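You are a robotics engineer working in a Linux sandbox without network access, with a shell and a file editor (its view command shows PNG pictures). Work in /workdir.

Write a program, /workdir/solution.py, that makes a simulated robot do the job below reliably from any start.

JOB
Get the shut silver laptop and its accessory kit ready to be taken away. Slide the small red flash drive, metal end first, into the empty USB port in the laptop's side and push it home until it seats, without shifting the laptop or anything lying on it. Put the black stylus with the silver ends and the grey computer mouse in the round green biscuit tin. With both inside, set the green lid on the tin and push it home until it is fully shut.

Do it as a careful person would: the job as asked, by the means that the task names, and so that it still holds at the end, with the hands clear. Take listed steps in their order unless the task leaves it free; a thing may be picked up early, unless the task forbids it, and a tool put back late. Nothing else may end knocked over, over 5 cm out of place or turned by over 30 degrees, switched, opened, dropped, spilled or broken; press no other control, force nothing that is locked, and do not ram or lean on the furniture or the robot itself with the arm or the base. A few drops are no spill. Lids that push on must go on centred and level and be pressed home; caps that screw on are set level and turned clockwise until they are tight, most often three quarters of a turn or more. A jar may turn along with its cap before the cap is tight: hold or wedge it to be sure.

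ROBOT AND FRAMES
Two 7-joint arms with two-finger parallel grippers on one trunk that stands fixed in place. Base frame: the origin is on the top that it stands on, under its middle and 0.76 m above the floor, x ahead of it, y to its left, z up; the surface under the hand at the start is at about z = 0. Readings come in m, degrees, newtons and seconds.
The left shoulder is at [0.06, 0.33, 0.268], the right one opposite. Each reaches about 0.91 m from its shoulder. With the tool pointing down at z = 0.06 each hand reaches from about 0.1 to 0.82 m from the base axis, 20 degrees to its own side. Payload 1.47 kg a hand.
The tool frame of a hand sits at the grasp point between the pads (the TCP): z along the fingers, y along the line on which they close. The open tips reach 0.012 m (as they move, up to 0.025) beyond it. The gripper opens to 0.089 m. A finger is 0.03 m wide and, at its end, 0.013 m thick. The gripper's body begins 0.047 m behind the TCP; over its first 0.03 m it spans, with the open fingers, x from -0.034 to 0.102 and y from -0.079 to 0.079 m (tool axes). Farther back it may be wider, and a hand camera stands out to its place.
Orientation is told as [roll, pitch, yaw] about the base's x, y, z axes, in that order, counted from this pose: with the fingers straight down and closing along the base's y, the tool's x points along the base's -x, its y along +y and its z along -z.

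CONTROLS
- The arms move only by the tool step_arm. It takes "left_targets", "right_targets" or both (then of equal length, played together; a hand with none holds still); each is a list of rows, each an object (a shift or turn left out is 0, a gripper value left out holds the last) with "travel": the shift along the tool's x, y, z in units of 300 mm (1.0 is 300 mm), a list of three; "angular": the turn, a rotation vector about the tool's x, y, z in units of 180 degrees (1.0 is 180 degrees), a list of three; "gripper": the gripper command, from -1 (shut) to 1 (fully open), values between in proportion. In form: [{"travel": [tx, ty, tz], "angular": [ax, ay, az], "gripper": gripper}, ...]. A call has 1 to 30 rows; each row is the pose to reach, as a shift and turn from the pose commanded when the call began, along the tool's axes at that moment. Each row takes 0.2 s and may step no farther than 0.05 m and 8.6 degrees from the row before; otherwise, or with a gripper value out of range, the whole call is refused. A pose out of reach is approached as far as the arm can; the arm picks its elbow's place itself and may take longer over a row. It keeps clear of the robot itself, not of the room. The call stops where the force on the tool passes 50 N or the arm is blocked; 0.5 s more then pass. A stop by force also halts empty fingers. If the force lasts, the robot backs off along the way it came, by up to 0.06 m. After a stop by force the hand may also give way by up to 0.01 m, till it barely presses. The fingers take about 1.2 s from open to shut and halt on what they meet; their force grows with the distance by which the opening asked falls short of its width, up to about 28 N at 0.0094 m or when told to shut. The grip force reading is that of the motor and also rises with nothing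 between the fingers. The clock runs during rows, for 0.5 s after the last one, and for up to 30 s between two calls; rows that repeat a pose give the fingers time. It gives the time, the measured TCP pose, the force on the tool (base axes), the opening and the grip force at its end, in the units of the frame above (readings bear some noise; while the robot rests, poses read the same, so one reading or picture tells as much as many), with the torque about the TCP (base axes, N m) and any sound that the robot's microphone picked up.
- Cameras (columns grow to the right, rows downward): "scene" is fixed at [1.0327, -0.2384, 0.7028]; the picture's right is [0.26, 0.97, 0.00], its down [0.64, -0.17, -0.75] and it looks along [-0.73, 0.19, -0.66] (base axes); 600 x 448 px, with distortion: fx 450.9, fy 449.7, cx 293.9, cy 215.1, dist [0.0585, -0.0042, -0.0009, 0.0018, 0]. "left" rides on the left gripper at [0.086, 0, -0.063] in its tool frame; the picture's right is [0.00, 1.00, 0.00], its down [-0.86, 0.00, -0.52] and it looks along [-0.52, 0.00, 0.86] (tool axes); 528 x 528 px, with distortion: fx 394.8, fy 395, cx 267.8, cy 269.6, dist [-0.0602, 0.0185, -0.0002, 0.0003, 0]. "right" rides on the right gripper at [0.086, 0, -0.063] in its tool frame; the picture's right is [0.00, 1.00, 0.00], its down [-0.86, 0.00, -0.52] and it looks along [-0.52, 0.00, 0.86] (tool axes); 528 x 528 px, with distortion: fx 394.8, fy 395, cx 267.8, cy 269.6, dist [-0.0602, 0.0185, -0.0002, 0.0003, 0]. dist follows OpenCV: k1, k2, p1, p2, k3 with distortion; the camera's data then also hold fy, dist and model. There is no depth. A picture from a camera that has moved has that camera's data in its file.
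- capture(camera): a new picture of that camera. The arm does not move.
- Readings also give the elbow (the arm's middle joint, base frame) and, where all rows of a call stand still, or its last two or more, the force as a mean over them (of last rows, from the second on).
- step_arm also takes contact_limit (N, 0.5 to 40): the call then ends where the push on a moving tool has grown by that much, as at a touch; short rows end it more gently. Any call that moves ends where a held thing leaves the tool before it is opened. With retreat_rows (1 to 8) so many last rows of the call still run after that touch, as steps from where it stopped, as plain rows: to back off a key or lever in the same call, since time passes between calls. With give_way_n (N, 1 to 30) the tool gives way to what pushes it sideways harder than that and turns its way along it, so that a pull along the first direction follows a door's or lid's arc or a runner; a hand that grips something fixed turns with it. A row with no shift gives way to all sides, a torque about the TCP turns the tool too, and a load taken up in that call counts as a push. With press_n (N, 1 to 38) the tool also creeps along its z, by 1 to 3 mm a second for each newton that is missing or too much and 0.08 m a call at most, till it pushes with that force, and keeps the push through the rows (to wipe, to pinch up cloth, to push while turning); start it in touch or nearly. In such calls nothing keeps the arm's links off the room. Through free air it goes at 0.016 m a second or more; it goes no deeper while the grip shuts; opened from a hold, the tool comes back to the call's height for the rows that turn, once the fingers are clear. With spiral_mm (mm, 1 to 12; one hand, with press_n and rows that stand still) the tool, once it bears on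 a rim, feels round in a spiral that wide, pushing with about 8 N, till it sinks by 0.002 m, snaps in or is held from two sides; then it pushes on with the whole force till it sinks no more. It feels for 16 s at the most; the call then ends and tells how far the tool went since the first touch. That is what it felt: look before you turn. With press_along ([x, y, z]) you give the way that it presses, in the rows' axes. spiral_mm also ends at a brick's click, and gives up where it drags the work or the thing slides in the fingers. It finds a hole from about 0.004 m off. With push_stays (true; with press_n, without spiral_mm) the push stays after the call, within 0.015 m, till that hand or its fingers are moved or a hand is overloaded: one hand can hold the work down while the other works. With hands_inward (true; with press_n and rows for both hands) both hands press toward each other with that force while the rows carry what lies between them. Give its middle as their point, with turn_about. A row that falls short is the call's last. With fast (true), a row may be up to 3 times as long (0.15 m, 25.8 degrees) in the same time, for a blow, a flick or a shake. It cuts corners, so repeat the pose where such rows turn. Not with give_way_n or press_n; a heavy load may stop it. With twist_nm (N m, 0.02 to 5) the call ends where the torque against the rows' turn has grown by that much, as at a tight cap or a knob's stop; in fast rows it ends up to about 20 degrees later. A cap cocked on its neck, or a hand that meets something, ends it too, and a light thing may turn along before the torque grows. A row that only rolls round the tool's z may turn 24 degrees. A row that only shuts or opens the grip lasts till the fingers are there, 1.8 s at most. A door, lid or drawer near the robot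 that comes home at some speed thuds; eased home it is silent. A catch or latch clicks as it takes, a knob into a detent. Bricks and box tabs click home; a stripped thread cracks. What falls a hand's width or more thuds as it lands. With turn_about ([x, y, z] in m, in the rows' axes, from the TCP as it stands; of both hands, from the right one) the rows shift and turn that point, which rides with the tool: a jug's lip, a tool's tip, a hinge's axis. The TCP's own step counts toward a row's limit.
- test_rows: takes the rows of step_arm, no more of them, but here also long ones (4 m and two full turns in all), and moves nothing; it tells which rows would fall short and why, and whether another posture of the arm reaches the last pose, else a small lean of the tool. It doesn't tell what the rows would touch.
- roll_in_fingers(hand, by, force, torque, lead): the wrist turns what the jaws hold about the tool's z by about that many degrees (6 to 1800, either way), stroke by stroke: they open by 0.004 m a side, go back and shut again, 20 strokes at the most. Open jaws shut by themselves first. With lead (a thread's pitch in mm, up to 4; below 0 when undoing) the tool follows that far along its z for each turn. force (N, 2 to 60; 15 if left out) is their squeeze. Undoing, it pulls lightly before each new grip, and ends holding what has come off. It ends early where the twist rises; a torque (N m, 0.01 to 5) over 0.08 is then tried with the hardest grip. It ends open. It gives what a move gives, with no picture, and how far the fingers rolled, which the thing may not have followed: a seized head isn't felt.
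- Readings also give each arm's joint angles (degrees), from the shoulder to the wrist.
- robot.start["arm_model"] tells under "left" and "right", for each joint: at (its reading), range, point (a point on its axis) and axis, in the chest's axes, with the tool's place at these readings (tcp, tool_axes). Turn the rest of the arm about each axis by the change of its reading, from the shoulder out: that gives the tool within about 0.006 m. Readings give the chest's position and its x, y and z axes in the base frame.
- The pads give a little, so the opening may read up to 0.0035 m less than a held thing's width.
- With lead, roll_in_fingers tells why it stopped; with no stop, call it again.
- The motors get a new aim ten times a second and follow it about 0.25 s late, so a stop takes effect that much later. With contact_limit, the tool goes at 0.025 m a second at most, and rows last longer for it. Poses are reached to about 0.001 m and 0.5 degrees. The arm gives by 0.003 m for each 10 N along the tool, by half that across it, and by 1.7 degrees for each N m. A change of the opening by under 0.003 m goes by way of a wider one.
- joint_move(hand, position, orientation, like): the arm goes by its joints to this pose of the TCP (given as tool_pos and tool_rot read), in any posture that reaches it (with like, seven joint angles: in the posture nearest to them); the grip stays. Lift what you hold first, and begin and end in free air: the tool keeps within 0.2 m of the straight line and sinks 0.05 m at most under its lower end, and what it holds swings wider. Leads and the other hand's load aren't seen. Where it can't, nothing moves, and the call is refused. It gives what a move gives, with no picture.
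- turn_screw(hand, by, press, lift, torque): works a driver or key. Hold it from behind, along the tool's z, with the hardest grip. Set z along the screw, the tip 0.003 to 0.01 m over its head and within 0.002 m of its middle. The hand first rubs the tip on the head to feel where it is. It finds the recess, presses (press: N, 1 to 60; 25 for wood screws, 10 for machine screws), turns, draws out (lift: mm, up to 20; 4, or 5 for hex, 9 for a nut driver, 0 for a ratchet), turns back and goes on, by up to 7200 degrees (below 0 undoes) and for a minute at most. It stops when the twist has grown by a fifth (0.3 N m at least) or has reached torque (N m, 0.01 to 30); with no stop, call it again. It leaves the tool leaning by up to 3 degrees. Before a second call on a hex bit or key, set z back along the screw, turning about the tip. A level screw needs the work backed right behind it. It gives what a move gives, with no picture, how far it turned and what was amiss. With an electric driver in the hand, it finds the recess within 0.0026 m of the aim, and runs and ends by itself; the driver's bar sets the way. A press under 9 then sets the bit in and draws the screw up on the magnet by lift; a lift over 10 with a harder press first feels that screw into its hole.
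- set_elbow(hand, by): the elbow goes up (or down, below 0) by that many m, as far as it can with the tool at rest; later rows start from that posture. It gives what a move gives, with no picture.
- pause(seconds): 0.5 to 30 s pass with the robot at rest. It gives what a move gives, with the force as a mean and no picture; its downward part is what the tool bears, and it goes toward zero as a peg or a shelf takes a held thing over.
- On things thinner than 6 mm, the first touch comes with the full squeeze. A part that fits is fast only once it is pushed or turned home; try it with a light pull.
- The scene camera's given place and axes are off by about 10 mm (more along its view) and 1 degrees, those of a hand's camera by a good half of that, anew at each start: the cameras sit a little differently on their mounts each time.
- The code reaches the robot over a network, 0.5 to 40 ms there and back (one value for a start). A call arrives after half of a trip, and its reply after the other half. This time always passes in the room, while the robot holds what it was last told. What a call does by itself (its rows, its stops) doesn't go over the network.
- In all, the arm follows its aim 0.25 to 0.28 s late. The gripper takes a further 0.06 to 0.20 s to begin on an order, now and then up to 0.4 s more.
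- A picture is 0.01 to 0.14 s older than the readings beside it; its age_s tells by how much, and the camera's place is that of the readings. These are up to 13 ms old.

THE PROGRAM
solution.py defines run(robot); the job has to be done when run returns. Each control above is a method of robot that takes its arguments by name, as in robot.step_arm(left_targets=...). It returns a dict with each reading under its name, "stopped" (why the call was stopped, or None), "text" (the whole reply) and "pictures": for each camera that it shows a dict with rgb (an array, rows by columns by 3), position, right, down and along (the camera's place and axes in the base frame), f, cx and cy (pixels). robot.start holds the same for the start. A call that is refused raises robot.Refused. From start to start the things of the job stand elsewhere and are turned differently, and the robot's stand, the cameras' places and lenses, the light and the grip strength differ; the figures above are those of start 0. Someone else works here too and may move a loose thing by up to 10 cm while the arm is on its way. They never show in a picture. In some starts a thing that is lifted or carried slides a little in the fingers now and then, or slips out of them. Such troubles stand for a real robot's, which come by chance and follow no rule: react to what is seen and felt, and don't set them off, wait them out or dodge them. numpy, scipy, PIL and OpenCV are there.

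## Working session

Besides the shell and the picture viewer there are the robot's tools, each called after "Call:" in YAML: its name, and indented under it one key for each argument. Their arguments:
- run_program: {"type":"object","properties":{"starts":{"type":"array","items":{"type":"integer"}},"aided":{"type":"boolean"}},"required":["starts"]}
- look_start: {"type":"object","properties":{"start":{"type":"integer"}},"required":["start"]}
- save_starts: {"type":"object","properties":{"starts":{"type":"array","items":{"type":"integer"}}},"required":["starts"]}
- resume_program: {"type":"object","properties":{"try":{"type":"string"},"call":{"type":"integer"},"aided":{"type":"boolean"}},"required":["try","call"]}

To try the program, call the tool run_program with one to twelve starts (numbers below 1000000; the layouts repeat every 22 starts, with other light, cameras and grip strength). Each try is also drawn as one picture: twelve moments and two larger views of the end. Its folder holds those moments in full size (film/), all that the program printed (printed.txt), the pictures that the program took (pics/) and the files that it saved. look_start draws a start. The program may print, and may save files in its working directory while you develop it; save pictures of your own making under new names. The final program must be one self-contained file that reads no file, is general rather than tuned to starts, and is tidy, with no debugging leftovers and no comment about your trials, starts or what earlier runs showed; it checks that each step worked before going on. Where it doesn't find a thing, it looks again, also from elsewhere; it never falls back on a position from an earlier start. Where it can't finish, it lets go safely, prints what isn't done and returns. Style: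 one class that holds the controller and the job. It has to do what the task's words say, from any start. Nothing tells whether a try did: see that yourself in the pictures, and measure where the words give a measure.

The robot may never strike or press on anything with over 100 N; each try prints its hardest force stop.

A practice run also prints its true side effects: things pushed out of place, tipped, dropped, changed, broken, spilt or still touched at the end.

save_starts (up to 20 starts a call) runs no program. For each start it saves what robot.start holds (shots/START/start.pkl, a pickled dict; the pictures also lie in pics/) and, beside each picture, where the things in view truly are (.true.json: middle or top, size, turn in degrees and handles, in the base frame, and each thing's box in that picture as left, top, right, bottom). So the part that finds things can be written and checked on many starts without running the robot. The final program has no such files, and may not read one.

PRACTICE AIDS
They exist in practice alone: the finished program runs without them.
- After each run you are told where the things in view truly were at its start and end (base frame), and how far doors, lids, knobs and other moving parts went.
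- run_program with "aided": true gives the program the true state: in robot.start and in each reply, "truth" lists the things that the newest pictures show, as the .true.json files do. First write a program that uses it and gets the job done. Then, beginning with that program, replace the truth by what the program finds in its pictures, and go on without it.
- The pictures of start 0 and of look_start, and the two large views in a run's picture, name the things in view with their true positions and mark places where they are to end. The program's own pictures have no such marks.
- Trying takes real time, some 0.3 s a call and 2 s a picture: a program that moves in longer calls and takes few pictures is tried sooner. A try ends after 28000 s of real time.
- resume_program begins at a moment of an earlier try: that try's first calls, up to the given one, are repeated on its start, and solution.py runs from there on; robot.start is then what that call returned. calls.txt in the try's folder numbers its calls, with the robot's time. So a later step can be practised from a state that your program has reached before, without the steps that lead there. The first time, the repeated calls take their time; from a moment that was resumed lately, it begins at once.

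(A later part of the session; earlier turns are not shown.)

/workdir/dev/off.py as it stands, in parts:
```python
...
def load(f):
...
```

View /workdir/dev/m.png

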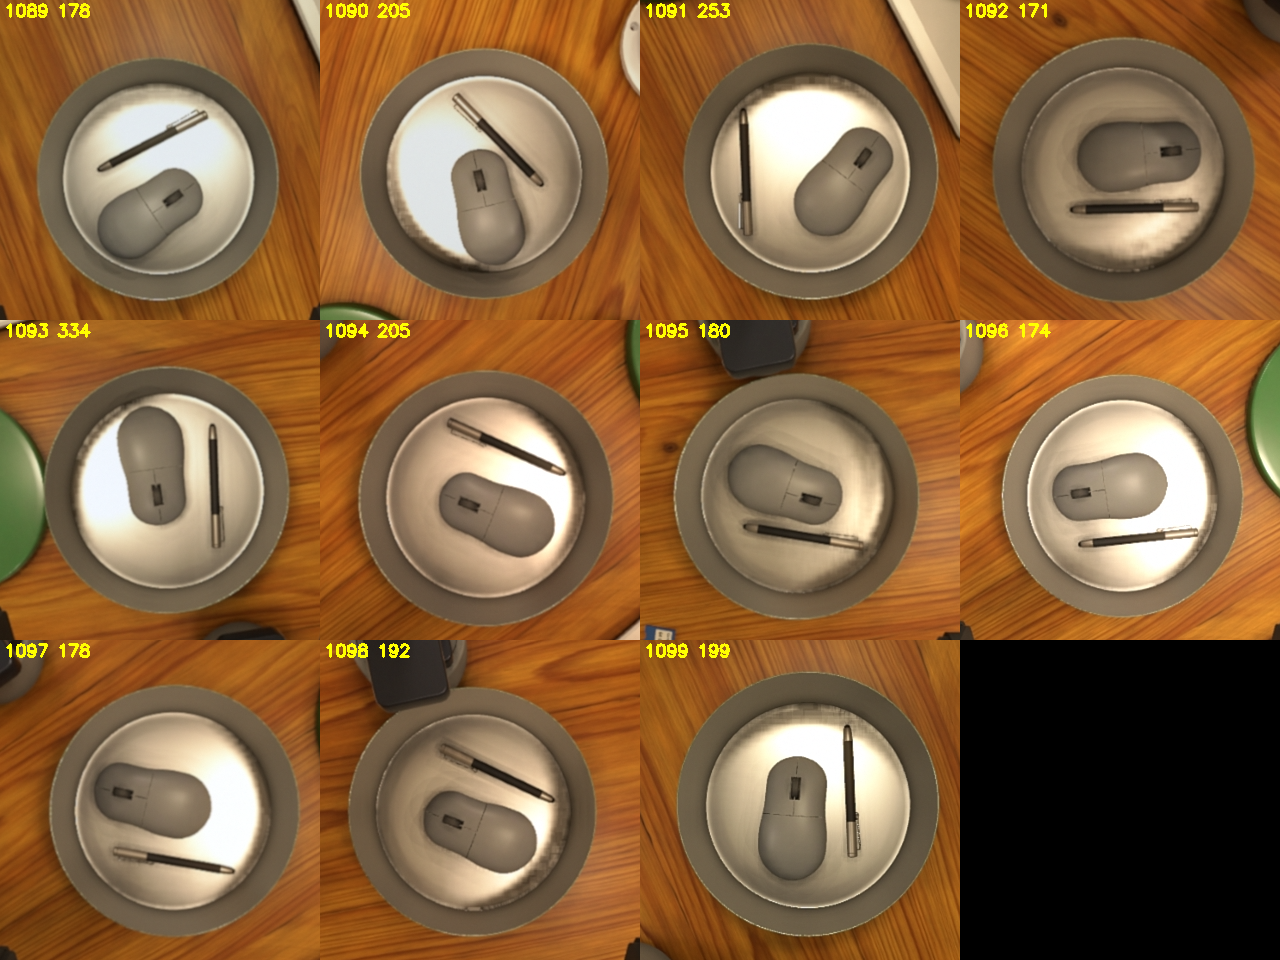

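View /workdir/dev/m2.png

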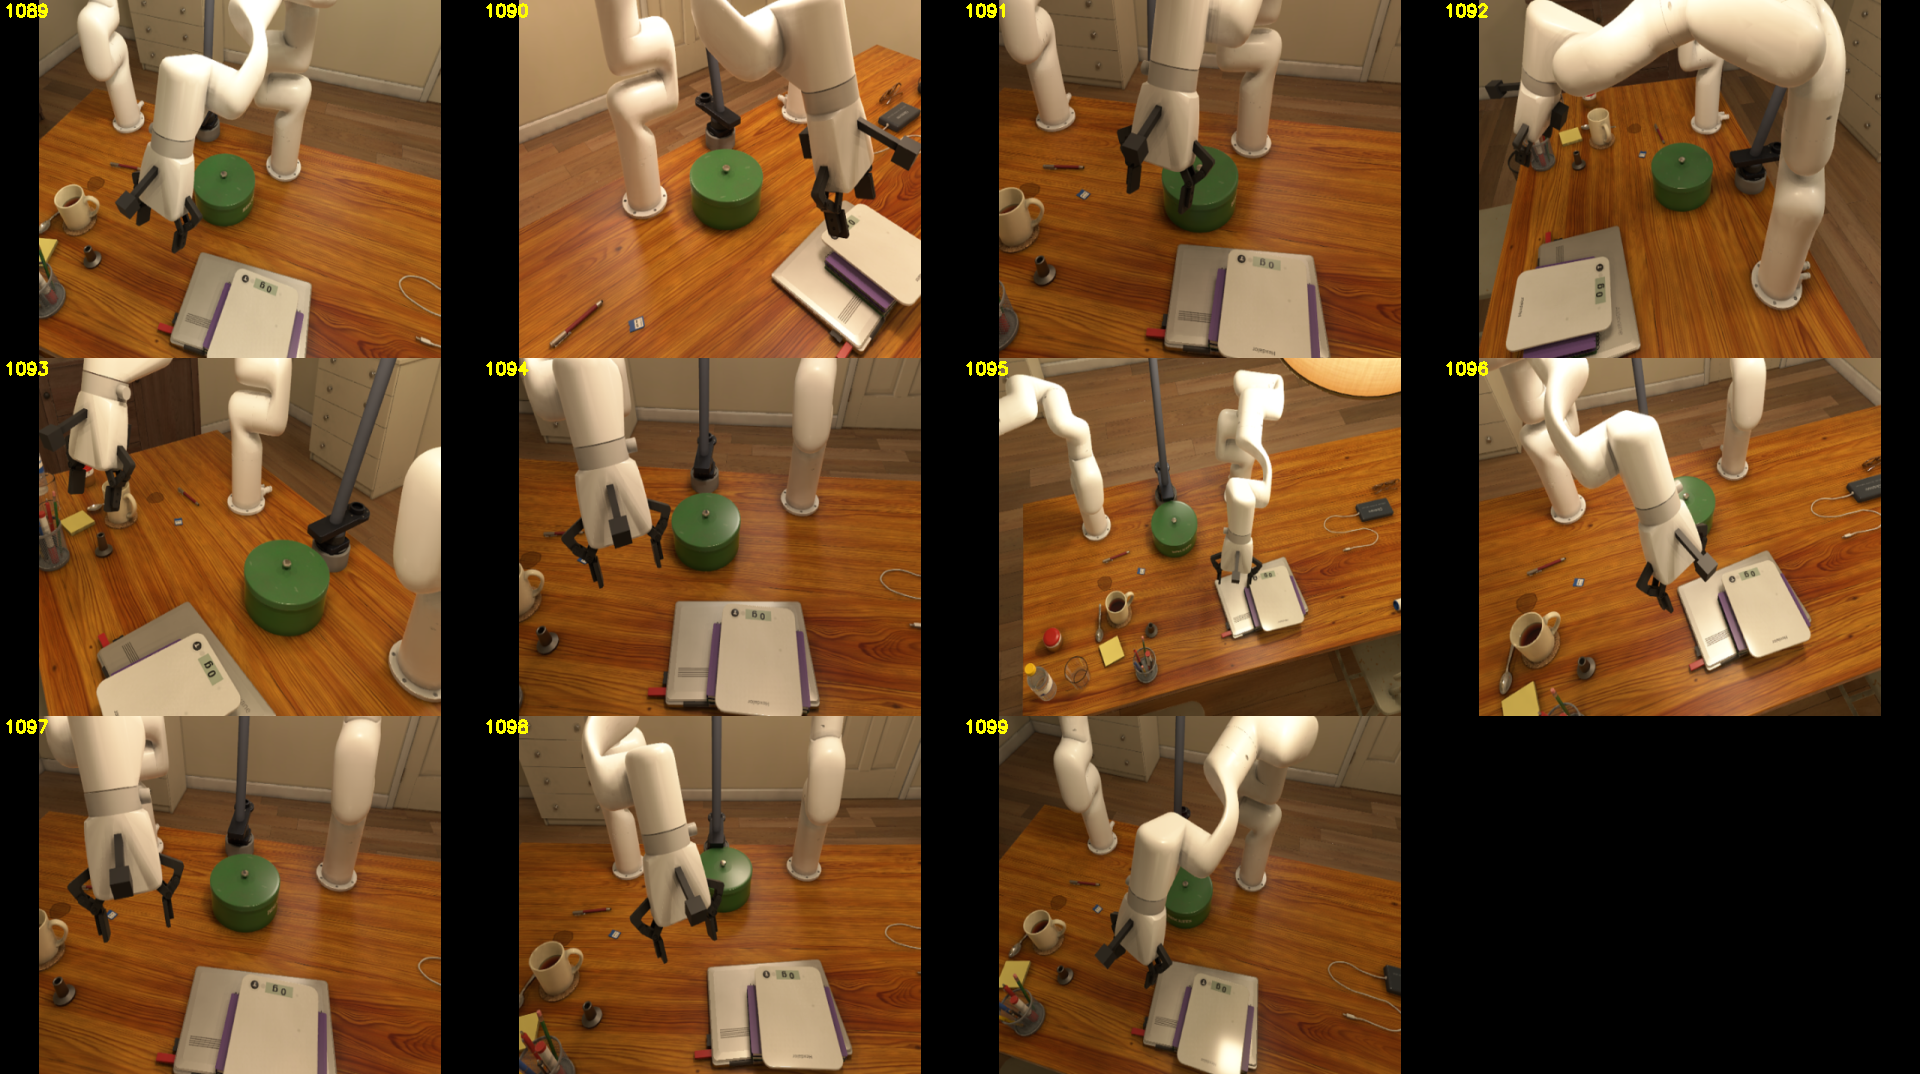

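```bash
cd /workdir; cat > dev/e21.py <<'E'
import sys,glob,json
for d in sys.argv[1:]:
    fs=[f for f in sorted(glob.glob(d+'/pics/*.json')) if not f.split('/')[-1].startswith('000')][14:]
    out=[]
    for f in fs:
        p=json.load(open(f))['position']; n=f.split('/')[-1]
        out.append(f"{n[:3]}{n[4]}({p[0]*100:.0f},{p[1]*100:.0f},{p[2]*100:.0f})")
    print(d[-4:],' '.join(out))
E
python3 dev/e21.py runs/040_start{1089,1090,1091,1093,1094,1099}
```

```text
1089 061l(58,4,14) 067r(48,8,39) 077l(38,8,21) 082l(38,8,9) 085l(38,8,9) 093l(67,5,9) 102l(47,-5,39) 110l(52,-9,22) 115l(52,-9,11) 122l(33,20,24) 135r(26,18,39) 144l(10,-18,39) 154r(6,-15,24) 158r(6,-15,13) 165r(19,16,26) 178r(26,18,39) 184l(28,50,39) 192l(35,55,21) 215r(26,18,39) 222l(66,17,39)
1090 061r(58,-36,14) 066r(48,-32,39) 074r(38,-32,21) 079r(38,-32,9) 083r(38,-32,9) 092r(66,-35,9) 100r(66,-26,39) 108r(67,-34,21) 113r(67,-34,9) 116r(67,-34,9) 122r(66,-35,9) 131r(31,-35,39) 139r(32,-43,22) 144r(32,-43,11) 151r(27,-20,24) 163l(21,-16,39) 170r(9,-52,39) 178r(12,-61,19) 182r(13,-61,7) 190r(25,-21,21) 193r(25,-21,31) 205l(21,-16,39) 212r(28,12,39) 220r(32,19,21) 243l(21,-16,39) 249r(66,-22,39)
1091 061l(58,4,14) 068r(48,8,39) 078l(38,8,21) 083l(38,8,9) 086l(38,8,9) 094l(67,5,9) 104l(16,2,39) 112l(11,-2,23) 116l(11,-1,11) 122r(39,-32,38) 126r(42,-13,40) 129r(66,-13,43) 132r(49,-24,34) 136r(44,-16,33) 139r(66,-41,45) 142r(46,-52,41) 148l(40,32,38) 151l(42,13,40) 154l(66,13,43) 158l(50,24,34) 161l(44,16,33) 164l(66,41,45) 167l(46,52,41) 174r(31,21,39) 178r(17,3,39) 186r(24,6,21) 191r(24,6,9) 197r(36,24,23) 210r(31,21,39) 218l(15,-21,39) 229l(14,-21,25) 233l(14,-21,13) 241l(38,23,25) 253r(31,21,39) 259l(28,51,39) 267l(36,55,21) 290r(31,21,39) 296l(66,17,39)
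1093 061r(53,-21,14) 068l(43,-18,39) 078r(33,-17,21) 083r(33,-17,9) 086r(33,-17,9) 095r(61,-20,10) 110l(42,-18,39) 119r(33,-17,21) 124r(33,-17,9) 127r(33,-17,9) 135r(61,-20,9) 143r(61,-12,39) 151r(61,-20,21) 155r(61,-20,9) 158r(61,-20,9) 164r(61,-20,9) 175l(22,-30,39) 190r(22,-28,25) 195r(22,-27,13) 201r(13,3,24) 213r(20,4,39) 222l(7,-17,39) 232r(9,-6,19) 240l(39,32,38) 243l(42,13,40) 246l(66,13,43) 249l(49,24,34) 252l(44,16,33) 255l(66,41,45) 258l(46,52,41) 264r(39,-32,38) 267r(42,-13,40) 270r(66,-13,43) 273r(49,-24,34) 276r(44,-16,33) 279r(66,-41,45) 283r(46,-52,41) 288r(20,4,39) 295l(7,-17,39) 312l(13,-21,24) 316l(13,-22,12) 323l(28,5,25) 334r(20,4,39) 341r(23,26,39) 350l(32,21,19) 372r(19,5,39) 376r(61,-7,39)
1094 059r(58,-16,15) 066l(48,-12,39) 076r(38,-12,21) 081r(38,-12,9) 084r(38,-12,9) 093r(66,-15,9) 107r(66,-6,39) 115r(66,-14,21) 120r(66,-14,9) 123r(66,-14,9) 128r(66,-15,9) 140l(20,-24,39) 149r(16,-24,24) 153r(16,-24,12) 160r(18,3,24) 170r(25,4,39) 175l(30,-16,39) 184r(37,-14,23) 188r(37,-14,11) 195r(33,7,25) 205r(25,4,39) 210r(28,31,39) 220l(37,31,21) 241r(26,4,39) 244r(66,-2,39)
1099 060r(58,-6,15) 066l(48,-2,39) 075l(38,-2,21) 080l(38,-2,9) 083l(38,-2,9) 091l(66,-5,9) 099l(66,3,39) 107l(67,-5,20) 112l(67,-5,9) 115l(67,-5,9) 120l(66,-5,9) 130l(40,-11,39) 139r(44,-7,22) 144r(44,-7,11) 150r(27,17,24) 161r(24,11,39) 167l(3,-15,39) 178l(6,-21,22) 183l(6,-21,10) 189l(19,4,24) 199r(24,11,39) 205l(28,40,39) 212l(35,45,20) 233r(24,11,39) 239l(66,7,39)
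```

```bash
cd /workdir; python3 - <<'E'
import cv2,glob,numpy as np
L=[(1091,104),(1091,112),(1091,116),(1091,178),(1091,186),(1093,86),(1093,95),(1093,110),(1093,222),(1093,232),(1093,295),(1093,312)]
ims=[]
for s,n in L:
    f=glob.glob(f'runs/040_start{s}/pics/{n:03d}_*.png')[0]
    im=cv2.resize(cv2.imread(f),(330,330),interpolation=cv2.INTER_AREA); cv2.putText(im,f'{s} {n}',(4,16),0,0.55,(0,255,255),2); ims.append(im)
cv2.imwrite('dev/m.png',np.vstack([np.hstack(ims[i:i+4]) for i in range(0,12,4)]))
E
awk '$1>=84 && $1<=110' runs/040_start1093/calls.txt | tr '\n' ';'; echo; awk '$1>=226 && $1<=238' runs/040_start1093/calls.txt | tr '\n' ';'
```

```text
84 162.8 s step_arm;85 164.3 s step_arm;86 166.4 s step_arm;87 170.1 s joint_move;88 175.1 s joint_move;89 176.1 s pause;90 176.1 s capture;91 179.8 s joint_move;92 181.2 s step_arm;93 181.2 s test_rows;94 184.9 s joint_move;95 184.9 s test_rows;96 186.4 s step_arm;97 187.4 s pause;98 187.4 s capture;99 192.9 s step_arm;100 194.8 s step_arm;101 195.8 s pause;102 195.8 s capture;103 198.0 s step_arm;104 199.0 s pause;105 199.0 s capture;106 199.0 s test_rows;107 204.3 s step_arm;108 208.6 s step_arm;109 214.2 s step_arm;110 215.8 s step_arm;
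226 384.4 s step_arm;227 386.2 s joint_move;228 389.1 s joint_move;229 390.1 s pause;230 390.1 s capture;231 392.5 s joint_move;232 393.5 s pause;233 393.5 s capture;234 394.9 s joint_move;235 395.9 s pause;236 395.9 s capture;237 398.1 s joint_move;238 399.1 s pause;
```

View /workdir/dev/m.png

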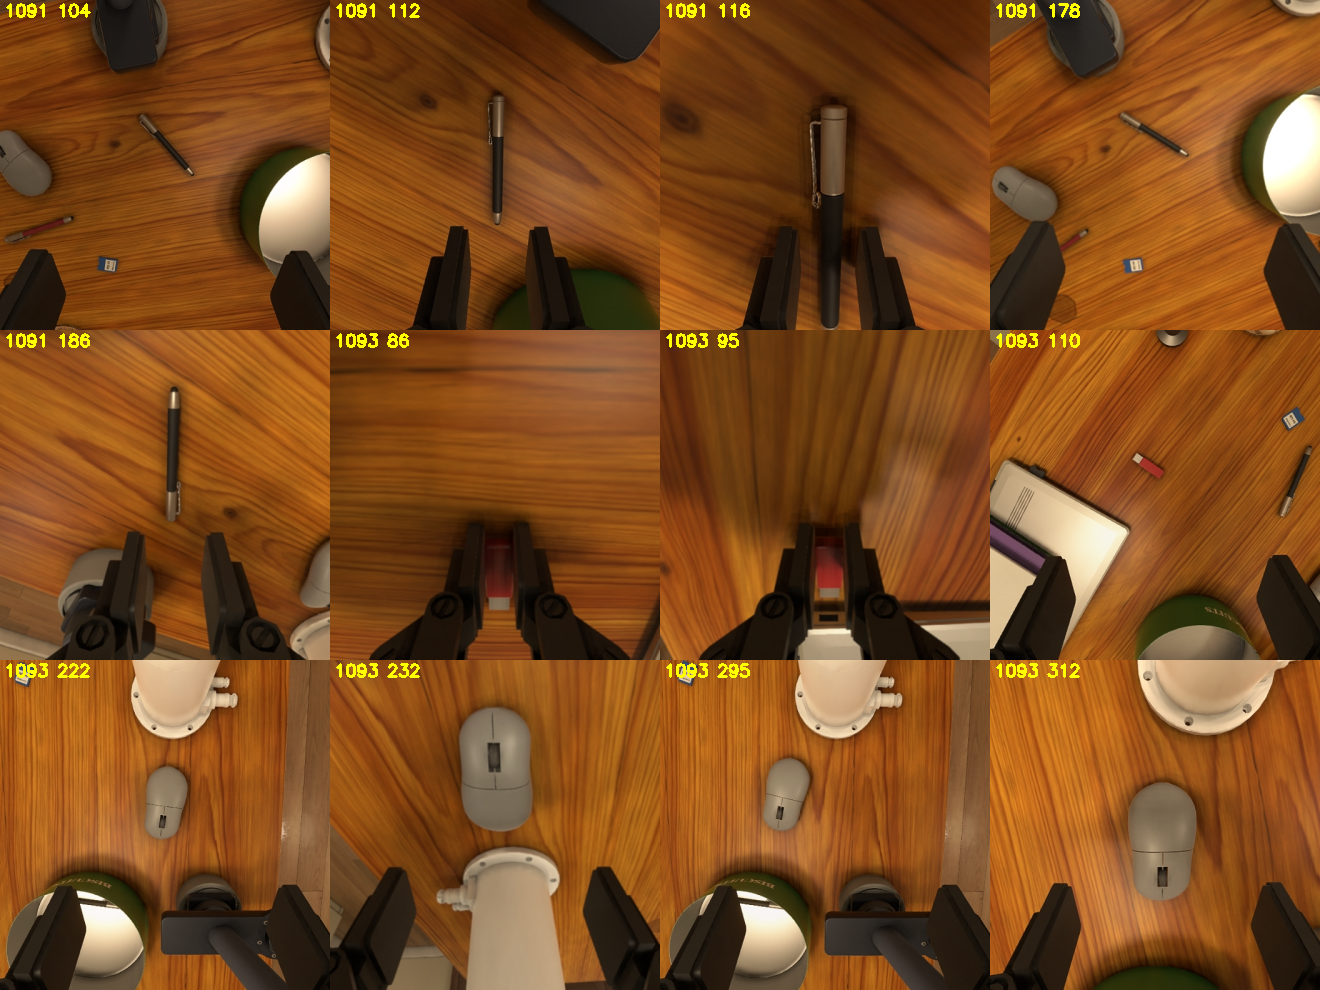

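Call:
run_program:
  starts: [1100,1101,1102,1103,1104,1105,1106,1107,1108,1109,1110]

```text
start 1100: the program ran to its end; ended at 317 s after 183 calls; force stops 0; side effects: none; picture: runs/041_start1100/film.png
truly, at the start (base frame, m): stylus middle [0.601, -0.249, 0.005], turned -160.0 degrees; tin top [0.293, -0.083, 0.004], turned -11.0 degrees; computer mouse middle [0.079, -0.16, 0.019], turned 124.0 degrees; biscuit tin middle [0.293, -0.083, 0.043], turned -11.0 degrees; flash drive middle [0.486, -0.22, 0.004], turned -90.0 degrees; memory card middle [0.342, -0.415, 0.001], turned -20.0 degrees; stylus stand middle [0.575, -0.41, 0.025], turned -90.0 degrees; mug middle [0.48, -0.51, 0.053], turned 115.0 degrees; pencil middle [0.669, -0.444, 0.089], turned -9.0 degrees; kitchen scale tare button middle [0.503, 0.035, 0.06], slid to -0.0 (shut 0.0, open 0.002); marker pen middle [0.697, -0.433, 0.072], turned 37.0 degrees; pen middle [0.683, -0.472, 0.075], turned 49.0 degrees; coaster middle [0.487, -0.526, 0.003], turned -90.0 degrees; memory card middle [0.625, -0.102, 0.009], turned 5.0 degrees; pen middle [0.719, -0.428, 0.075], turned -132.0 degrees; lid middle [0.28, 0.21, 0.017], turned -90.0 degrees
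truly, at the end (base frame, m): biscuit tin middle [0.293, -0.083, 0.043], turned -11.0 degrees; memory card middle [0.625, -0.102, 0.009], turned 5.0 degrees; flash drive middle [0.653, -0.118, 0.009], turned 5.0 degrees; kitchen scale tare button middle [0.503, 0.035, 0.06], slid to -0.0 (shut 0.0, open 0.002); kitchen scale middle [0.589, 0.09, 0.053], turned -90.0 degrees; laptop lid middle [0.548, 0.05, 0.014], turned to -0.0 degrees (shut 0.0, open 105.0); notebook middle [0.59, 0.09, 0.037], turned 0.0 degrees; laptop middle [0.55, 0.05, 0.007], turned -85.0 degrees; notebook middle [0.59, 0.09, 0.025], turned 0.0 degrees; lid middle [0.293, -0.083, 0.088], turned -90.0 degrees; power bank middle [0.315, 0.67, 0.012], turned -90.0 degrees; stylus stand middle [0.575, -0.41, 0.025], turned -90.0 degrees; pen pot middle [0.7, -0.45, 0.049], turned -70.0 degrees
truly, parts that move: kitchen scale tare button slides from 0 (shut) to 2 (open) mm: -0 at the start, -0 to -0 on the way, -0 at the end; laptop lid turns from 0 (shut) to 105 (open) degrees: -0 at the start, -0 to -0 on the way, -0 at the end; kitchen timer dial turns from 0 (shut) to 355 (open) degrees: 0 at the start, 0 to 0 on the way, 0 at the end
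The drive is plugged in, and the tin is shut with the stylus and the mouse inside.

start 1101: the program ran to its end; ended at 339 s after 188 calls; force stops 0; side effects: none; picture: runs/041_start1101/film.png
truly, at the start (base frame, m): stylus middle [0.42, -0.522, 0.005], turned -180.0 degrees; tin top [0.191, -0.124, 0.004], turned -167.0 degrees; computer mouse middle [0.165, -0.528, 0.019], turned -109.0 degrees; biscuit tin middle [0.191, -0.124, 0.043], turned -167.0 degrees; mug middle [0.48, -0.61, 0.053], turned 115.0 degrees; charging plug middle [0.45, 0.376, 0.004], turned -180.0 degrees; memory card middle [0.342, -0.515, 0.001], turned -20.0 degrees; charging cord middle [0.373, 0.434, 0.002]; stylus stand middle [0.575, -0.51, 0.025], turned -90.0 degrees; coaster middle [0.488, -0.626, 0.003], turned -90.0 degrees; pencil middle [0.669, -0.544, 0.089], turned -9.0 degrees; flash drive middle [0.486, -0.32, 0.004], turned -90.0 degrees; power bank middle [0.315, 0.57, 0.012], turned -90.0 degrees; stylus middle [0.262, -0.61, 0.005], turned -82.0 degrees; pen middle [0.683, -0.572, 0.075], turned 49.0 degrees; marker pen middle [0.697, -0.533, 0.072], turned 37.0 degrees
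truly, at the end (base frame, m): biscuit tin middle [0.191, -0.124, 0.043], turned -168.0 degrees; memory card middle [0.625, -0.201, 0.009], turned 5.0 degrees; flash drive middle [0.654, -0.218, 0.009], turned 5.0 degrees; kitchen scale tare button middle [0.503, -0.065, 0.06], slid to -0.0 (shut 0.0, open 0.002); kitchen scale middle [0.589, -0.01, 0.053], turned -90.0 degrees; laptop lid middle [0.548, -0.05, 0.014], turned to -0.0 degrees (shut 0.0, open 105.0); notebook middle [0.59, -0.01, 0.037], turned 0.0 degrees; laptop middle [0.55, -0.05, 0.007], turned -85.0 degrees; notebook middle [0.59, -0.01, 0.025], turned 0.0 degrees; pencil middle [0.669, -0.544, 0.089], turned -9.0 degrees; pen middle [0.719, -0.528, 0.075], turned -132.0 degrees; marker pen middle [0.697, -0.533, 0.072], turned 37.0 degrees; stylus stand middle [0.575, -0.51, 0.025], turned -90.0 degrees; pencil middle [0.732, -0.555, 0.089], turned 170.0 degrees; pen middle [0.683, -0.572, 0.075], turned 49.0 degrees; pen pot middle [0.7, -0.549, 0.049], turned -70.0 degrees
truly, parts that move: kitchen scale tare button slides from 0 (shut) to 2 (open) mm: -0 at the start, -0 to -0 on the way, -0 at the end; laptop lid turns from 0 (shut) to 105 (open) degrees: -0 at the start, -0 to -0 on the way, -0 at the end
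The drive is plugged in, and the tin is shut with the stylus and the mouse inside.

start 1102: the program ran to its end; ended at 450 s after 277 calls; force stops 0; side effects: none; picture: runs/041_start1102/film.png
truly, at the start (base frame, m): stylus middle [0.438, -0.164, 0.005], turned 97.0 degrees; tin top [0.281, 0.082, 0.004], turned -87.0 degrees; computer mouse middle [0.087, -0.175, 0.019], turned 151.0 degrees; biscuit tin middle [0.281, 0.082, 0.043], turned -87.0 degrees; kitchen scale tare button middle [0.503, 0.235, 0.06], slid to -0.0 (shut 0.0, open 0.002); kitchen scale middle [0.589, 0.29, 0.053], turned -90.0 degrees; laptop lid middle [0.548, 0.25, 0.014], turned to -0.0 degrees (shut 0.0, open 105.0); notebook middle [0.59, 0.29, 0.037], turned 0.0 degrees; laptop middle [0.55, 0.25, 0.007], turned -85.0 degrees; notebook middle [0.59, 0.29, 0.025], turned 0.0 degrees; lid middle [0.28, 0.41, 0.017], turned -90.0 degrees; flash drive middle [0.486, -0.02, 0.004], turned -90.0 degrees; memory card middle [0.342, -0.215, 0.001], turned -20.0 degrees; mug middle [0.48, -0.31, 0.053], turned 115.0 degrees; memory card middle [0.625, 0.098, 0.009], turned 5.0 degrees; stylus stand middle [0.575, -0.21, 0.025], turned -90.0 degrees
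truly, at the end (base frame, m): biscuit tin middle [0.281, 0.082, 0.043], turned -87.0 degrees; memory card middle [0.625, 0.098, 0.009], turned 5.0 degrees; flash drive middle [0.654, 0.082, 0.009], turned 5.0 degrees; kitchen scale tare button middle [0.503, 0.235, 0.06], slid to -0.0 (shut 0.0, open 0.002); kitchen scale middle [0.589, 0.29, 0.053], turned -90.0 degrees; notebook middle [0.59, 0.29, 0.037], turned 0.0 degrees; laptop lid middle [0.548, 0.25, 0.014], turned to -0.0 degrees (shut 0.0, open 105.0); laptop middle [0.55, 0.25, 0.007], turned -85.0 degrees; notebook middle [0.59, 0.29, 0.025], turned 0.0 degrees; lid middle [0.281, 0.082, 0.088], turned -88.0 degrees; marker pen middle [0.697, -0.233, 0.072], turned 37.0 degrees; stylus stand middle [0.575, -0.21, 0.025], turned -90.0 degrees; pen pot middle [0.7, -0.249, 0.049], turned -70.0 degrees
truly, parts that move: kitchen scale tare button slides from 0 (shut) to 2 (open) mm: -0 at the start, -0 to -0 on the way, -0 at the end; laptop lid turns from 0 (shut) to 105 (open) degrees: -0 at the start, -0 to -0 on the way, -0 at the end; kitchen timer dial turns from 0 (shut) to 355 (open) degrees: 0 at the start, 0 to 0 on the way, 0 at the end
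The drive is plugged in, and the tin is shut with the stylus and the mouse inside.

start 1103: the program ran to its end; ended at 338 s after 199 calls; force stops 0; side effects: none; picture: runs/041_start1103/film.png
truly, at the start (base frame, m): stylus middle [0.544, 0.03, 0.005], turned 7.0 degrees; tin top [0.238, -0.015, 0.004], turned -93.0 degrees; computer mouse middle [0.154, -0.195, 0.019], turned 127.0 degrees; biscuit tin middle [0.238, -0.015, 0.043], turned -93.0 degrees; kitchen scale tare button middle [0.503, 0.235, 0.06], slid to -0.0 (shut 0.0, open 0.002); mug middle [0.48, -0.31, 0.053], turned 115.0 degrees; kitchen scale middle [0.589, 0.29, 0.053], turned -90.0 degrees; memory card middle [0.342, -0.215, 0.001], turned -20.0 degrees; stylus stand middle [0.575, -0.21, 0.025], turned -90.0 degrees; flash drive middle [0.486, -0.02, 0.004], turned -90.0 degrees; laptop lid middle [0.548, 0.25, 0.014], turned to -0.0 degrees (shut 0.0, open 105.0); pencil middle [0.669, -0.244, 0.089], turned -9.0 degrees; notebook middle [0.59, 0.29, 0.037], turned 0.0 degrees; notebook middle [0.59, 0.29, 0.025], turned 0.0 degrees; laptop middle [0.55, 0.25, 0.007], turned -85.0 degrees; coaster middle [0.487, -0.326, 0.003], turned -90.0 degrees
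truly, at the end (base frame, m): biscuit tin middle [0.238, -0.015, 0.043], turned -93.0 degrees; memory card middle [0.625, 0.098, 0.009], turned 5.0 degrees; flash drive middle [0.654, 0.082, 0.009], turned 5.0 degrees; kitchen scale tare button middle [0.503, 0.235, 0.06], slid to -0.0 (shut 0.0, open 0.002); kitchen scale middle [0.589, 0.29, 0.053], turned -90.0 degrees; notebook middle [0.59, 0.29, 0.037], turned 0.0 degrees; laptop lid middle [0.548, 0.25, 0.014], turned to -0.0 degrees (shut 0.0, open 105.0); laptop middle [0.55, 0.25, 0.007], turned -85.0 degrees; notebook middle [0.59, 0.29, 0.025], turned 0.0 degrees; pencil middle [0.669, -0.244, 0.089], turned -9.0 degrees; pen middle [0.719, -0.228, 0.075], turned -132.0 degrees; marker pen middle [0.697, -0.233, 0.072], turned 37.0 degrees; stylus stand middle [0.575, -0.21, 0.025], turned -90.0 degrees; pencil middle [0.732, -0.255, 0.089], turned 170.0 degrees; pen middle [0.683, -0.272, 0.075], turned 49.0 degrees; pen pot middle [0.7, -0.25, 0.049], turned -70.0 degrees
truly, parts that move: kitchen scale tare button slides from 0 (shut) to 2 (open) mm: -0 at the start, -0 to -0 on the way, -0 at the end; laptop lid turns from 0 (shut) to 105 (open) degrees: -0 at the start, -0 to -0 on the way, -0 at the end; kitchen timer dial turns from 0 (shut) to 355 (open) degrees: 0 at the start, 0 to 0 on the way, 0 at the end
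The drive is plugged in, and the tin is shut with the stylus and the mouse inside.

start 1104: the program ran to its end; ended at 384 s after 206 calls; force stops 0; side effects: none; picture: runs/041_start1104/film.png
truly, at the start (base frame, m): stylus middle [0.343, 0.005, 0.005], turned -88.0 degrees; tin top [0.208, -0.008, 0.004], turned 83.0 degrees; computer mouse middle [0.455, -0.281, 0.019], turned -98.0 degrees; biscuit tin middle [0.208, -0.008, 0.043], turned 83.0 degrees; kitchen scale tare button middle [0.503, 0.135, 0.06], slid to -0.0 (shut 0.0, open 0.002); kitchen scale middle [0.589, 0.19, 0.053], turned -90.0 degrees; laptop lid middle [0.548, 0.15, 0.014], turned to -0.0 degrees (shut 0.0, open 105.0); notebook middle [0.59, 0.19, 0.037], turned 0.0 degrees; notebook middle [0.59, 0.19, 0.025], turned 0.0 degrees; laptop middle [0.55, 0.15, 0.007], turned -85.0 degrees; lid middle [0.28, 0.31, 0.017], turned -90.0 degrees; memory card middle [0.625, -0.002, 0.009], turned 5.0 degrees; flash drive middle [0.486, -0.12, 0.004], turned -90.0 degrees; memory card middle [0.342, -0.315, 0.001], turned -20.0 degrees; stylus stand middle [0.575, -0.31, 0.025], turned -90.0 degrees; mug middle [0.48, -0.41, 0.053], turned 115.0 degrees
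truly, at the end (base frame, m): biscuit tin middle [0.208, -0.009, 0.043], turned 83.0 degrees; flash drive middle [0.654, -0.018, 0.009], turned 5.0 degrees; memory card middle [0.625, -0.002, 0.009], turned 5.0 degrees; kitchen scale tare button middle [0.503, 0.135, 0.06], slid to -0.0 (shut 0.0, open 0.002); kitchen scale middle [0.589, 0.19, 0.053], turned -90.0 degrees; laptop lid middle [0.548, 0.15, 0.014], turned to -0.0 degrees (shut 0.0, open 105.0); notebook middle [0.59, 0.19, 0.037], turned 0.0 degrees; laptop middle [0.55, 0.15, 0.007], turned -85.0 degrees; notebook middle [0.59, 0.19, 0.025], turned 0.0 degrees; pencil middle [0.669, -0.344, 0.089], turned -9.0 degrees; pen middle [0.719, -0.328, 0.075], turned -132.0 degrees; marker pen middle [0.697, -0.333, 0.072], turned 37.0 degrees; power bank middle [0.315, 0.77, 0.012], turned -90.0 degrees; pencil middle [0.732, -0.355, 0.089], turned 170.0 degrees; stylus stand middle [0.575, -0.31, 0.025], turned -90.0 degrees; pen middle [0.683, -0.372, 0.075], turned 49.0 degrees
truly, parts that move: kitchen scale tare button slides from 0 (shut) to 2 (open) mm: -0 at the start, -0 to -0 on the way, -0 at the end; laptop lid turns from 0 (shut) to 105 (open) degrees: -0 at the start, -0 to -0 on the way, -0 at the end; kitchen timer dial turns from 0 (shut) to 355 (open) degrees: 0 at the start, 0 to 0 on the way, 0 at the end
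The drive is plugged in, and the tin is shut with the stylus and the mouse inside.

start 1105: the program ran to its end; ended at 331 s after 192 calls; force stops 0; side effects: none; picture: runs/041_start1105/film.png
truly, at the start (base frame, m): stylus middle [0.162, -0.213, 0.005], turned -109.0 degrees; tin top [0.298, 0.012, 0.004], turned 174.0 degrees; computer mouse middle [0.373, -0.189, 0.019], turned -67.0 degrees; biscuit tin middle [0.298, 0.012, 0.043], turned 174.0 degrees; kitchen scale tare button middle [0.503, 0.135, 0.06], slid to -0.0 (shut 0.0, open 0.002); flash drive middle [0.486, -0.12, 0.004], turned -90.0 degrees; memory card middle [0.342, -0.315, 0.001], turned -20.0 degrees; kitchen scale middle [0.589, 0.19, 0.053], turned -90.0 degrees; laptop lid middle [0.548, 0.15, 0.014], turned to -0.0 degrees (shut 0.0, open 105.0); lid middle [0.28, 0.31, 0.017], turned -90.0 degrees; notebook middle [0.59, 0.19, 0.037], turned 0.0 degrees; laptop middle [0.55, 0.15, 0.007], turned -85.0 degrees; notebook middle [0.59, 0.19, 0.025], turned 0.0 degrees; mug middle [0.48, -0.41, 0.053], turned 115.0 degrees; stylus stand middle [0.575, -0.31, 0.025], turned -90.0 degrees; stylus middle [0.262, -0.41, 0.005], turned -82.0 degrees
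truly, at the end (base frame, m): biscuit tin middle [0.298, 0.012, 0.043], turned 174.0 degrees; memory card middle [0.625, -0.002, 0.009], turned 5.0 degrees; flash drive middle [0.654, -0.018, 0.009], turned 5.0 degrees; kitchen scale tare button middle [0.503, 0.135, 0.06], slid to -0.0 (shut 0.0, open 0.002); kitchen scale middle [0.589, 0.19, 0.053], turned -90.0 degrees; laptop lid middle [0.548, 0.15, 0.014], turned to -0.0 degrees (shut 0.0, open 105.0); notebook middle [0.59, 0.19, 0.037], turned 0.0 degrees; laptop middle [0.55, 0.15, 0.007], turned -85.0 degrees; notebook middle [0.59, 0.19, 0.025], turned 0.0 degrees; pencil middle [0.669, -0.344, 0.089], turned -9.0 degrees; pen middle [0.719, -0.328, 0.075], turned -132.0 degrees; marker pen middle [0.697, -0.333, 0.072], turned 37.0 degrees; power bank middle [0.315, 0.77, 0.012], turned -90.0 degrees; lid middle [0.298, 0.012, 0.087], turned -90.0 degrees; pencil middle [0.732, -0.355, 0.089], turned 170.0 degrees; stylus stand middle [0.575, -0.31, 0.025], turned -90.0 degrees
truly, parts that move: kitchen scale tare button slides from 0 (shut) to 2 (open) mm: -0 at the start, -0 to -0 on the way, -0 at the end; laptop lid turns from 0 (shut) to 105 (open) degrees: -0 at the start, -0 to -0 on the way, -0 at the end; kitchen timer dial turns from 0 (shut) to 355 (open) degrees: 0 at the start, 0 to 0 on the way, 0 at the end
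The drive is plugged in, and the tin is shut with the stylus and the mouse inside.

start 1106: the program ran to its end; ended at 373 s after 222 calls; force stops 0; side effects: none; picture: runs/041_start1106/film.png
truly, at the start (base frame, m): stylus middle [0.576, -0.01, 0.005], turned -29.0 degrees; tin top [0.278, 0.163, 0.004], turned -90.0 degrees; computer mouse middle [0.169, -0.222, 0.019], turned -21.0 degrees; biscuit tin middle [0.278, 0.163, 0.043], turned -90.0 degrees; kitchen scale tare button middle [0.503, 0.335, 0.06], slid to -0.0 (shut 0.0, open 0.002); kitchen scale middle [0.589, 0.39, 0.053], turned -90.0 degrees; notebook middle [0.59, 0.39, 0.037], turned 0.0 degrees; laptop lid middle [0.548, 0.35, 0.014], turned to -0.0 degrees (shut 0.0, open 105.0); notebook middle [0.59, 0.39, 0.025], turned 0.0 degrees; lid middle [0.28, 0.51, 0.017], turned -90.0 degrees; flash drive middle [0.486, 0.08, 0.004], turned -90.0 degrees; laptop middle [0.55, 0.35, 0.007], turned -85.0 degrees; pencil middle [0.669, -0.144, 0.089], turned -9.0 degrees; stylus stand middle [0.575, -0.11, 0.025], turned -90.0 degrees; mug middle [0.48, -0.21, 0.053], turned 115.0 degrees; memory card middle [0.342, -0.115, 0.001], turned -20.0 degrees
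truly, at the end (base frame, m): biscuit tin middle [0.277, 0.162, 0.043], turned -91.0 degrees; memory card middle [0.625, 0.198, 0.009], turned 5.0 degrees; flash drive middle [0.653, 0.182, 0.009], turned 5.0 degrees; kitchen scale tare button middle [0.503, 0.335, 0.06], slid to -0.0 (shut 0.0, open 0.002); kitchen scale middle [0.589, 0.39, 0.053], turned -90.0 degrees; notebook middle [0.59, 0.39, 0.037], turned 0.0 degrees; laptop lid middle [0.548, 0.35, 0.014], turned to -0.0 degrees (shut 0.0, open 105.0); laptop middle [0.55, 0.35, 0.007], turned -85.0 degrees; notebook middle [0.59, 0.39, 0.025], turned 0.0 degrees; lid middle [0.277, 0.162, 0.087], turned -87.0 degrees; pencil middle [0.669, -0.144, 0.089], turned -9.0 degrees; pen middle [0.719, -0.128, 0.075], turned -132.0 degrees; marker pen middle [0.697, -0.133, 0.072], turned 37.0 degrees; stylus stand middle [0.575, -0.11, 0.025], turned -90.0 degrees; pencil middle [0.732, -0.155, 0.089], turned 170.0 degrees; pen middle [0.683, -0.172, 0.075], turned 49.0 degrees
truly, parts that move: kitchen scale tare button slides from 0 (shut) to 2 (open) mm: -0 at the start, -0 to -0 on the way, -0 at the end; laptop lid turns from 0 (shut) to 105 (open) degrees: -0 at the start, -0 to -0 on the way, -0 at the end; kitchen timer dial turns from 0 (shut) to 355 (open) degrees: 0 at the start, 0 to 0 on the way, 0 at the end
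The drive is plugged in, and the tin is shut with the stylus and the mouse inside.

start 1107: the program ran to its end; ended at 85 s after 69 calls; force stops 0; side effects: none; picture: runs/041_start1107/film.png
truly, at the start (base frame, m): stylus middle [0.523, -0.151, 0.005], turned -39.0 degrees; tin top [0.24, 0.078, 0.004], turned 101.0 degrees; computer mouse middle [0.032, -0.205, 0.019], turned 70.0 degrees; biscuit tin middle [0.24, 0.078, 0.043], turned 101.0 degrees; kitchen scale tare button middle [0.453, 0.185, 0.06], slid to -0.0 (shut 0.0, open 0.002); kitchen scale middle [0.539, 0.24, 0.053], turned -90.0 degrees; notebook middle [0.54, 0.24, 0.037], turned 0.0 degrees; laptop lid middle [0.498, 0.2, 0.014], turned to -0.0 degrees (shut 0.0, open 105.0); notebook middle [0.54, 0.24, 0.025], turned 0.0 degrees; laptop middle [0.5, 0.2, 0.007], turned -85.0 degrees; memory card middle [0.575, 0.048, 0.009], turned 5.0 degrees; flash drive middle [0.436, -0.07, 0.004], turned -90.0 degrees; memory card middle [0.292, -0.265, 0.001], turned -20.0 degrees; lid middle [0.23, 0.36, 0.017], turned -90.0 degrees; pencil middle [0.619, -0.294, 0.089], turned -9.0 degrees; stylus stand middle [0.525, -0.26, 0.025], turned -90.0 degrees
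truly, at the end (base frame, m): stylus middle [0.523, -0.151, 0.005], turned -39.0 degrees; tin top [0.24, 0.078, 0.004], turned 101.0 degrees; computer mouse middle [0.032, -0.205, 0.019], turned 70.0 degrees; biscuit tin middle [0.24, 0.078, 0.043], turned 101.0 degrees; folded glasses middle [0.178, 0.92, 0.021], turned -86.0 degrees; power bank middle [0.265, 0.82, 0.012], turned -90.0 degrees; charging cord middle [0.323, 0.684, 0.002]
truly, parts that move: kitchen scale tare button slides from 0 (shut) to 2 (open) mm: -0 at the start, -0 to -0 on the way, -0 at the end; laptop lid turns from 0 (shut) to 105 (open) degrees: -0 at the start, -0 to -0 on the way, -0 at the end; kitchen timer dial turns from 0 (shut) to 355 (open) degrees: 0 at the start, 0 to 0 on the way, 0 at the end
Stopped because no empty port was found. Not done: plug in the flash drive, put the stylus in the tin, put the mouse in the tin, shut the tin, confirm the result.

start 1108: the program ran to its end; ended at 367 s after 221 calls; force stops 0; side effects: none; picture: runs/041_start1108/film.png
truly, at the start (base frame, m): stylus middle [0.64, -0.207, 0.005], turned 19.0 degrees; computer mouse middle [0.198, -0.255, 0.019], turned -29.0 degrees; biscuit tin middle [0.212, 0.019, 0.043], turned 166.0 degrees; kitchen scale tare button middle [0.503, 0.085, 0.06], slid to -0.0 (shut 0.0, open 0.002); memory card middle [0.342, -0.365, 0.001], turned -20.0 degrees; flash drive middle [0.486, -0.17, 0.004], turned -90.0 degrees; kitchen scale middle [0.589, 0.14, 0.053], turned -90.0 degrees; laptop lid middle [0.548, 0.1, 0.014], turned to -0.0 degrees (shut 0.0, open 105.0); mug middle [0.48, -0.46, 0.053], turned 115.0 degrees; notebook middle [0.59, 0.14, 0.037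], turned 0.0 degrees; lid middle [0.28, 0.26, 0.017], turned -90.0 degrees; laptop middle [0.55, 0.1, 0.007], turned -85.0 degrees; notebook middle [0.59, 0.14, 0.025], turned 0.0 degrees; stylus stand middle [0.575, -0.36, 0.025], turned -90.0 degrees; pencil middle [0.669, -0.394, 0.089], turned -9.0 degrees; stylus middle [0.262, -0.46, 0.005], turned -82.0 degrees
truly, at the end (base frame, m): biscuit tin middle [0.212, 0.019, 0.043], turned 166.0 degrees; memory card middle [0.625, -0.052, 0.009], turned 5.0 degrees; flash drive middle [0.653, -0.068, 0.009], turned 5.0 degrees; kitchen scale tare button middle [0.503, 0.085, 0.06], slid to -0.0 (shut 0.0, open 0.002); kitchen scale middle [0.589, 0.14, 0.053], turned -90.0 degrees; laptop lid middle [0.548, 0.1, 0.014], turned to -0.0 degrees (shut 0.0, open 105.0); notebook middle [0.59, 0.14, 0.037], turned 0.0 degrees; laptop middle [0.55, 0.1, 0.007], turned -85.0 degrees; notebook middle [0.59, 0.14, 0.025], turned 0.0 degrees; pencil middle [0.669, -0.394, 0.089], turned -9.0 degrees; pen middle [0.719, -0.378, 0.075], turned -132.0 degrees; marker pen middle [0.697, -0.383, 0.072], turned 37.0 degrees; stylus stand middle [0.575, -0.36, 0.025], turned -90.0 degrees; pen middle [0.683, -0.422, 0.075], turned 49.0 degrees; pen pot middle [0.7, -0.4, 0.049], turned -70.0 degrees
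truly, parts that move: kitchen scale tare button slides from 0 (shut) to 2 (open) mm: -0 at the start, -0 to -0 on the way, -0 at the end; laptop lid turns from 0 (shut) to 105 (open) degrees: -0 at the start, -0 to -0 on the way, -0 at the end; kitchen timer dial turns from 0 (shut) to 355 (open) degrees: 0 at the start, 0 to 0 on the way, 0 at the end
The drive is plugged in, and the tin is shut with the stylus and the mouse inside.

start 1109: the program ran to its end; ended at 447 s after 285 calls; force stops 0; side effects: none; picture: runs/041_start1109/film.png
truly, at the start (base frame, m): stylus middle [0.576, -0.193, 0.005], turned -48.0 degrees; tin top [0.204, 0.061, 0.004], turned -114.0 degrees; computer mouse middle [0.073, -0.194, 0.019], turned 179.0 degrees; biscuit tin middle [0.204, 0.061, 0.043], turned -114.0 degrees; kitchen scale tare button middle [0.453, 0.135, 0.06], slid to -0.0 (shut 0.0, open 0.002); flash drive middle [0.436, -0.12, 0.004], turned -90.0 degrees; kitchen scale middle [0.539, 0.19, 0.053], turned -90.0 degrees; laptop lid middle [0.498, 0.15, 0.014], turned to -0.0 degrees (shut 0.0, open 105.0); notebook middle [0.54, 0.19, 0.037], turned 0.0 degrees; laptop middle [0.5, 0.15, 0.007], turned -85.0 degrees; notebook middle [0.54, 0.19, 0.025], turned 0.0 degrees; memory card middle [0.292, -0.315, 0.001], turned -20.0 degrees; stylus stand middle [0.525, -0.31, 0.025], turned -90.0 degrees; pencil middle [0.619, -0.344, 0.089], turned -9.0 degrees; lid middle [0.23, 0.31, 0.017], turned -90.0 degrees; mug middle [0.43, -0.41, 0.053], turned 115.0 degrees
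truly, at the end (base frame, m): biscuit tin middle [0.204, 0.06, 0.043], turned -114.0 degrees; flash drive middle [0.604, -0.018, 0.009], turned 5.0 degrees; memory card middle [0.575, -0.002, 0.009], turned 5.0 degrees; kitchen scale tare button middle [0.453, 0.135, 0.06], slid to -0.0 (shut 0.0, open 0.002); kitchen scale middle [0.539, 0.19, 0.053], turned -90.0 degrees; laptop lid middle [0.498, 0.15, 0.014], turned to -0.0 degrees (shut 0.0, open 105.0); notebook middle [0.54, 0.19, 0.037], turned 0.0 degrees; laptop middle [0.5, 0.15, 0.007], turned -85.0 degrees; notebook middle [0.54, 0.19, 0.025], turned 0.0 degrees; pencil middle [0.619, -0.344, 0.089], turned -9.0 degrees; pen middle [0.669, -0.328, 0.075], turned -132.0 degrees; marker pen middle [0.647, -0.333, 0.072], turned 37.0 degrees; pencil middle [0.682, -0.355, 0.089], turned 170.0 degrees; stylus stand middle [0.525, -0.31, 0.025], turned -90.0 degrees; pen middle [0.633, -0.372, 0.075], turned 49.0 degrees; pen middle [0.659, -0.376, 0.075], turned 111.0 degrees
truly, parts that move: kitchen scale tare button slides from 0 (shut) to 2 (open) mm: -0 at the start, -0 to -0 on the way, -0 at the end; laptop lid turns from 0 (shut) to 105 (open) degrees: -0 at the start, -0 to -0 on the way, -0 at the end; kitchen timer dial turns from 0 (shut) to 355 (open) degrees: 0 at the start, 0 to 0 on the way, 0 at the end
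The drive is plugged in, and the tin is shut with the stylus and the mouse inside.

start 1110: the program ran to its end; ended at 433 s after 269 calls; force stops 0; side effects: none; picture: runs/041_start1110/film.png
truly, at the start (base frame, m): stylus middle [0.399, -0.213, 0.005], turned -11.0 degrees; tin top [0.18, -0.001, 0.004], turned -87.0 degrees; computer mouse middle [0.072, -0.189, 0.019], turned 112.0 degrees; biscuit tin middle [0.18, -0.001, 0.043], turned -87.0 degrees; flash drive middle [0.486, -0.12, 0.004], turned -90.0 degrees; memory card middle [0.342, -0.315, 0.001], turned -20.0 degrees; kitchen scale tare button middle [0.503, 0.135, 0.06], slid to -0.0 (shut 0.0, open 0.002); stylus stand middle [0.575, -0.31, 0.025], turned -90.0 degrees; mug middle [0.48, -0.41, 0.053], turned 115.0 degrees; pencil middle [0.669, -0.344, 0.089], turned -9.0 degrees; coaster middle [0.487, -0.426, 0.003], turned -90.0 degrees; pen middle [0.683, -0.372, 0.075], turned 49.0 degrees; marker pen middle [0.697, -0.333, 0.072], turned 37.0 degrees; kitchen scale middle [0.589, 0.19, 0.053], turned -90.0 degrees; lid middle [0.28, 0.31, 0.017], turned -90.0 degrees; pen middle [0.719, -0.328, 0.075], turned -132.0 degrees
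truly, at the end (base frame, m): biscuit tin middle [0.18, -0.002, 0.043], turned -87.0 degrees; flash drive middle [0.654, -0.018, 0.009], turned 5.0 degrees; memory card middle [0.625, -0.002, 0.009], turned 5.0 degrees; kitchen scale tare button middle [0.503, 0.135, 0.06], slid to -0.0 (shut 0.0, open 0.002); kitchen scale middle [0.589, 0.19, 0.053], turned -90.0 degrees; laptop lid middle [0.548, 0.15, 0.014], turned to -0.0 degrees (shut 0.0, open 105.0); notebook middle [0.59, 0.19, 0.037], turned 0.0 degrees; laptop middle [0.55, 0.15, 0.007], turned -85.0 degrees; pencil middle [0.669, -0.344, 0.089], turned -9.0 degrees; notebook middle [0.59, 0.19, 0.025], turned 0.0 degrees; pen middle [0.719, -0.328, 0.075], turned -132.0 degrees; marker pen middle [0.697, -0.333, 0.072], turned 37.0 degrees; power bank middle [0.315, 0.77, 0.012], turned -90.0 degrees; pencil middle [0.732, -0.355, 0.089], turned 170.0 degrees; stylus stand middle [0.575, -0.31, 0.025], turned -90.0 degrees; pen middle [0.683, -0.372, 0.075], turned 49.0 degrees
truly, parts that move: kitchen scale tare button slides from 0 (shut) to 2 (open) mm: -0 at the start, -0 to -0 on the way, -0 at the end; kitchen timer dial turns from 0 (shut) to 355 (open) degrees: 0 at the start, 0 to 0 on the way, 0 at the end; laptop lid turns from 0 (shut) to 105 (open) degrees: -0 at the start, -0 to -0 on the way, -0 at the end
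The drive is plugged in, and the tin is shut with the stylus and the mouse inside.
```

```bash
cd /workdir; cat runs/041_start1107/calls.txt | tail -26 | tr '\n' ';'; echo; python3 dev/e21.py runs/041_start1107; python3 - <<'E'
import cv2,glob,numpy as np
fs=[f for f in sorted(glob.glob('runs/041_start1107/pics/*.png')) if not f.split('/')[-1].startswith('000')]
ims=[]
for f in fs:
    im=cv2.resize(cv2.imread(f),(264,264),interpolation=cv2.INTER_AREA); cv2.putText(im,f.split('/')[-1][:5],(4,16),0,0.55,(0,255,255),2); ims.append(im)
while len(ims)%5: ims.append(ims[0]*0)
cv2.imwrite('dev/m.png',np.vstack([np.hstack(ims[i:i+5]) for i in range(0,len(ims),5)]))
E
```

```text
32 41.0 s capture;33 42.5 s joint_move;34 43.5 s pause;35 43.6 s capture;36 46.4 s joint_move;37 47.5 s pause;38 47.5 s capture;39 49.3 s joint_move;40 50.4 s pause;41 50.4 s capture;42 51.7 s joint_move;43 52.7 s pause;44 52.7 s capture;45 84.6 s joint_move;46 84.7 s test_rows;47 84.7 s test_rows;48 84.8 s test_rows;49 84.8 s test_rows;50 84.9 s test_rows;51 84.9 s test_rows;52 85.0 s test_rows;53 85.0 s test_rows;54 85.1 s test_rows;55 85.2 s test_rows;56 85.2 s test_rows;57 85.3 s test_rows;
1107 
```

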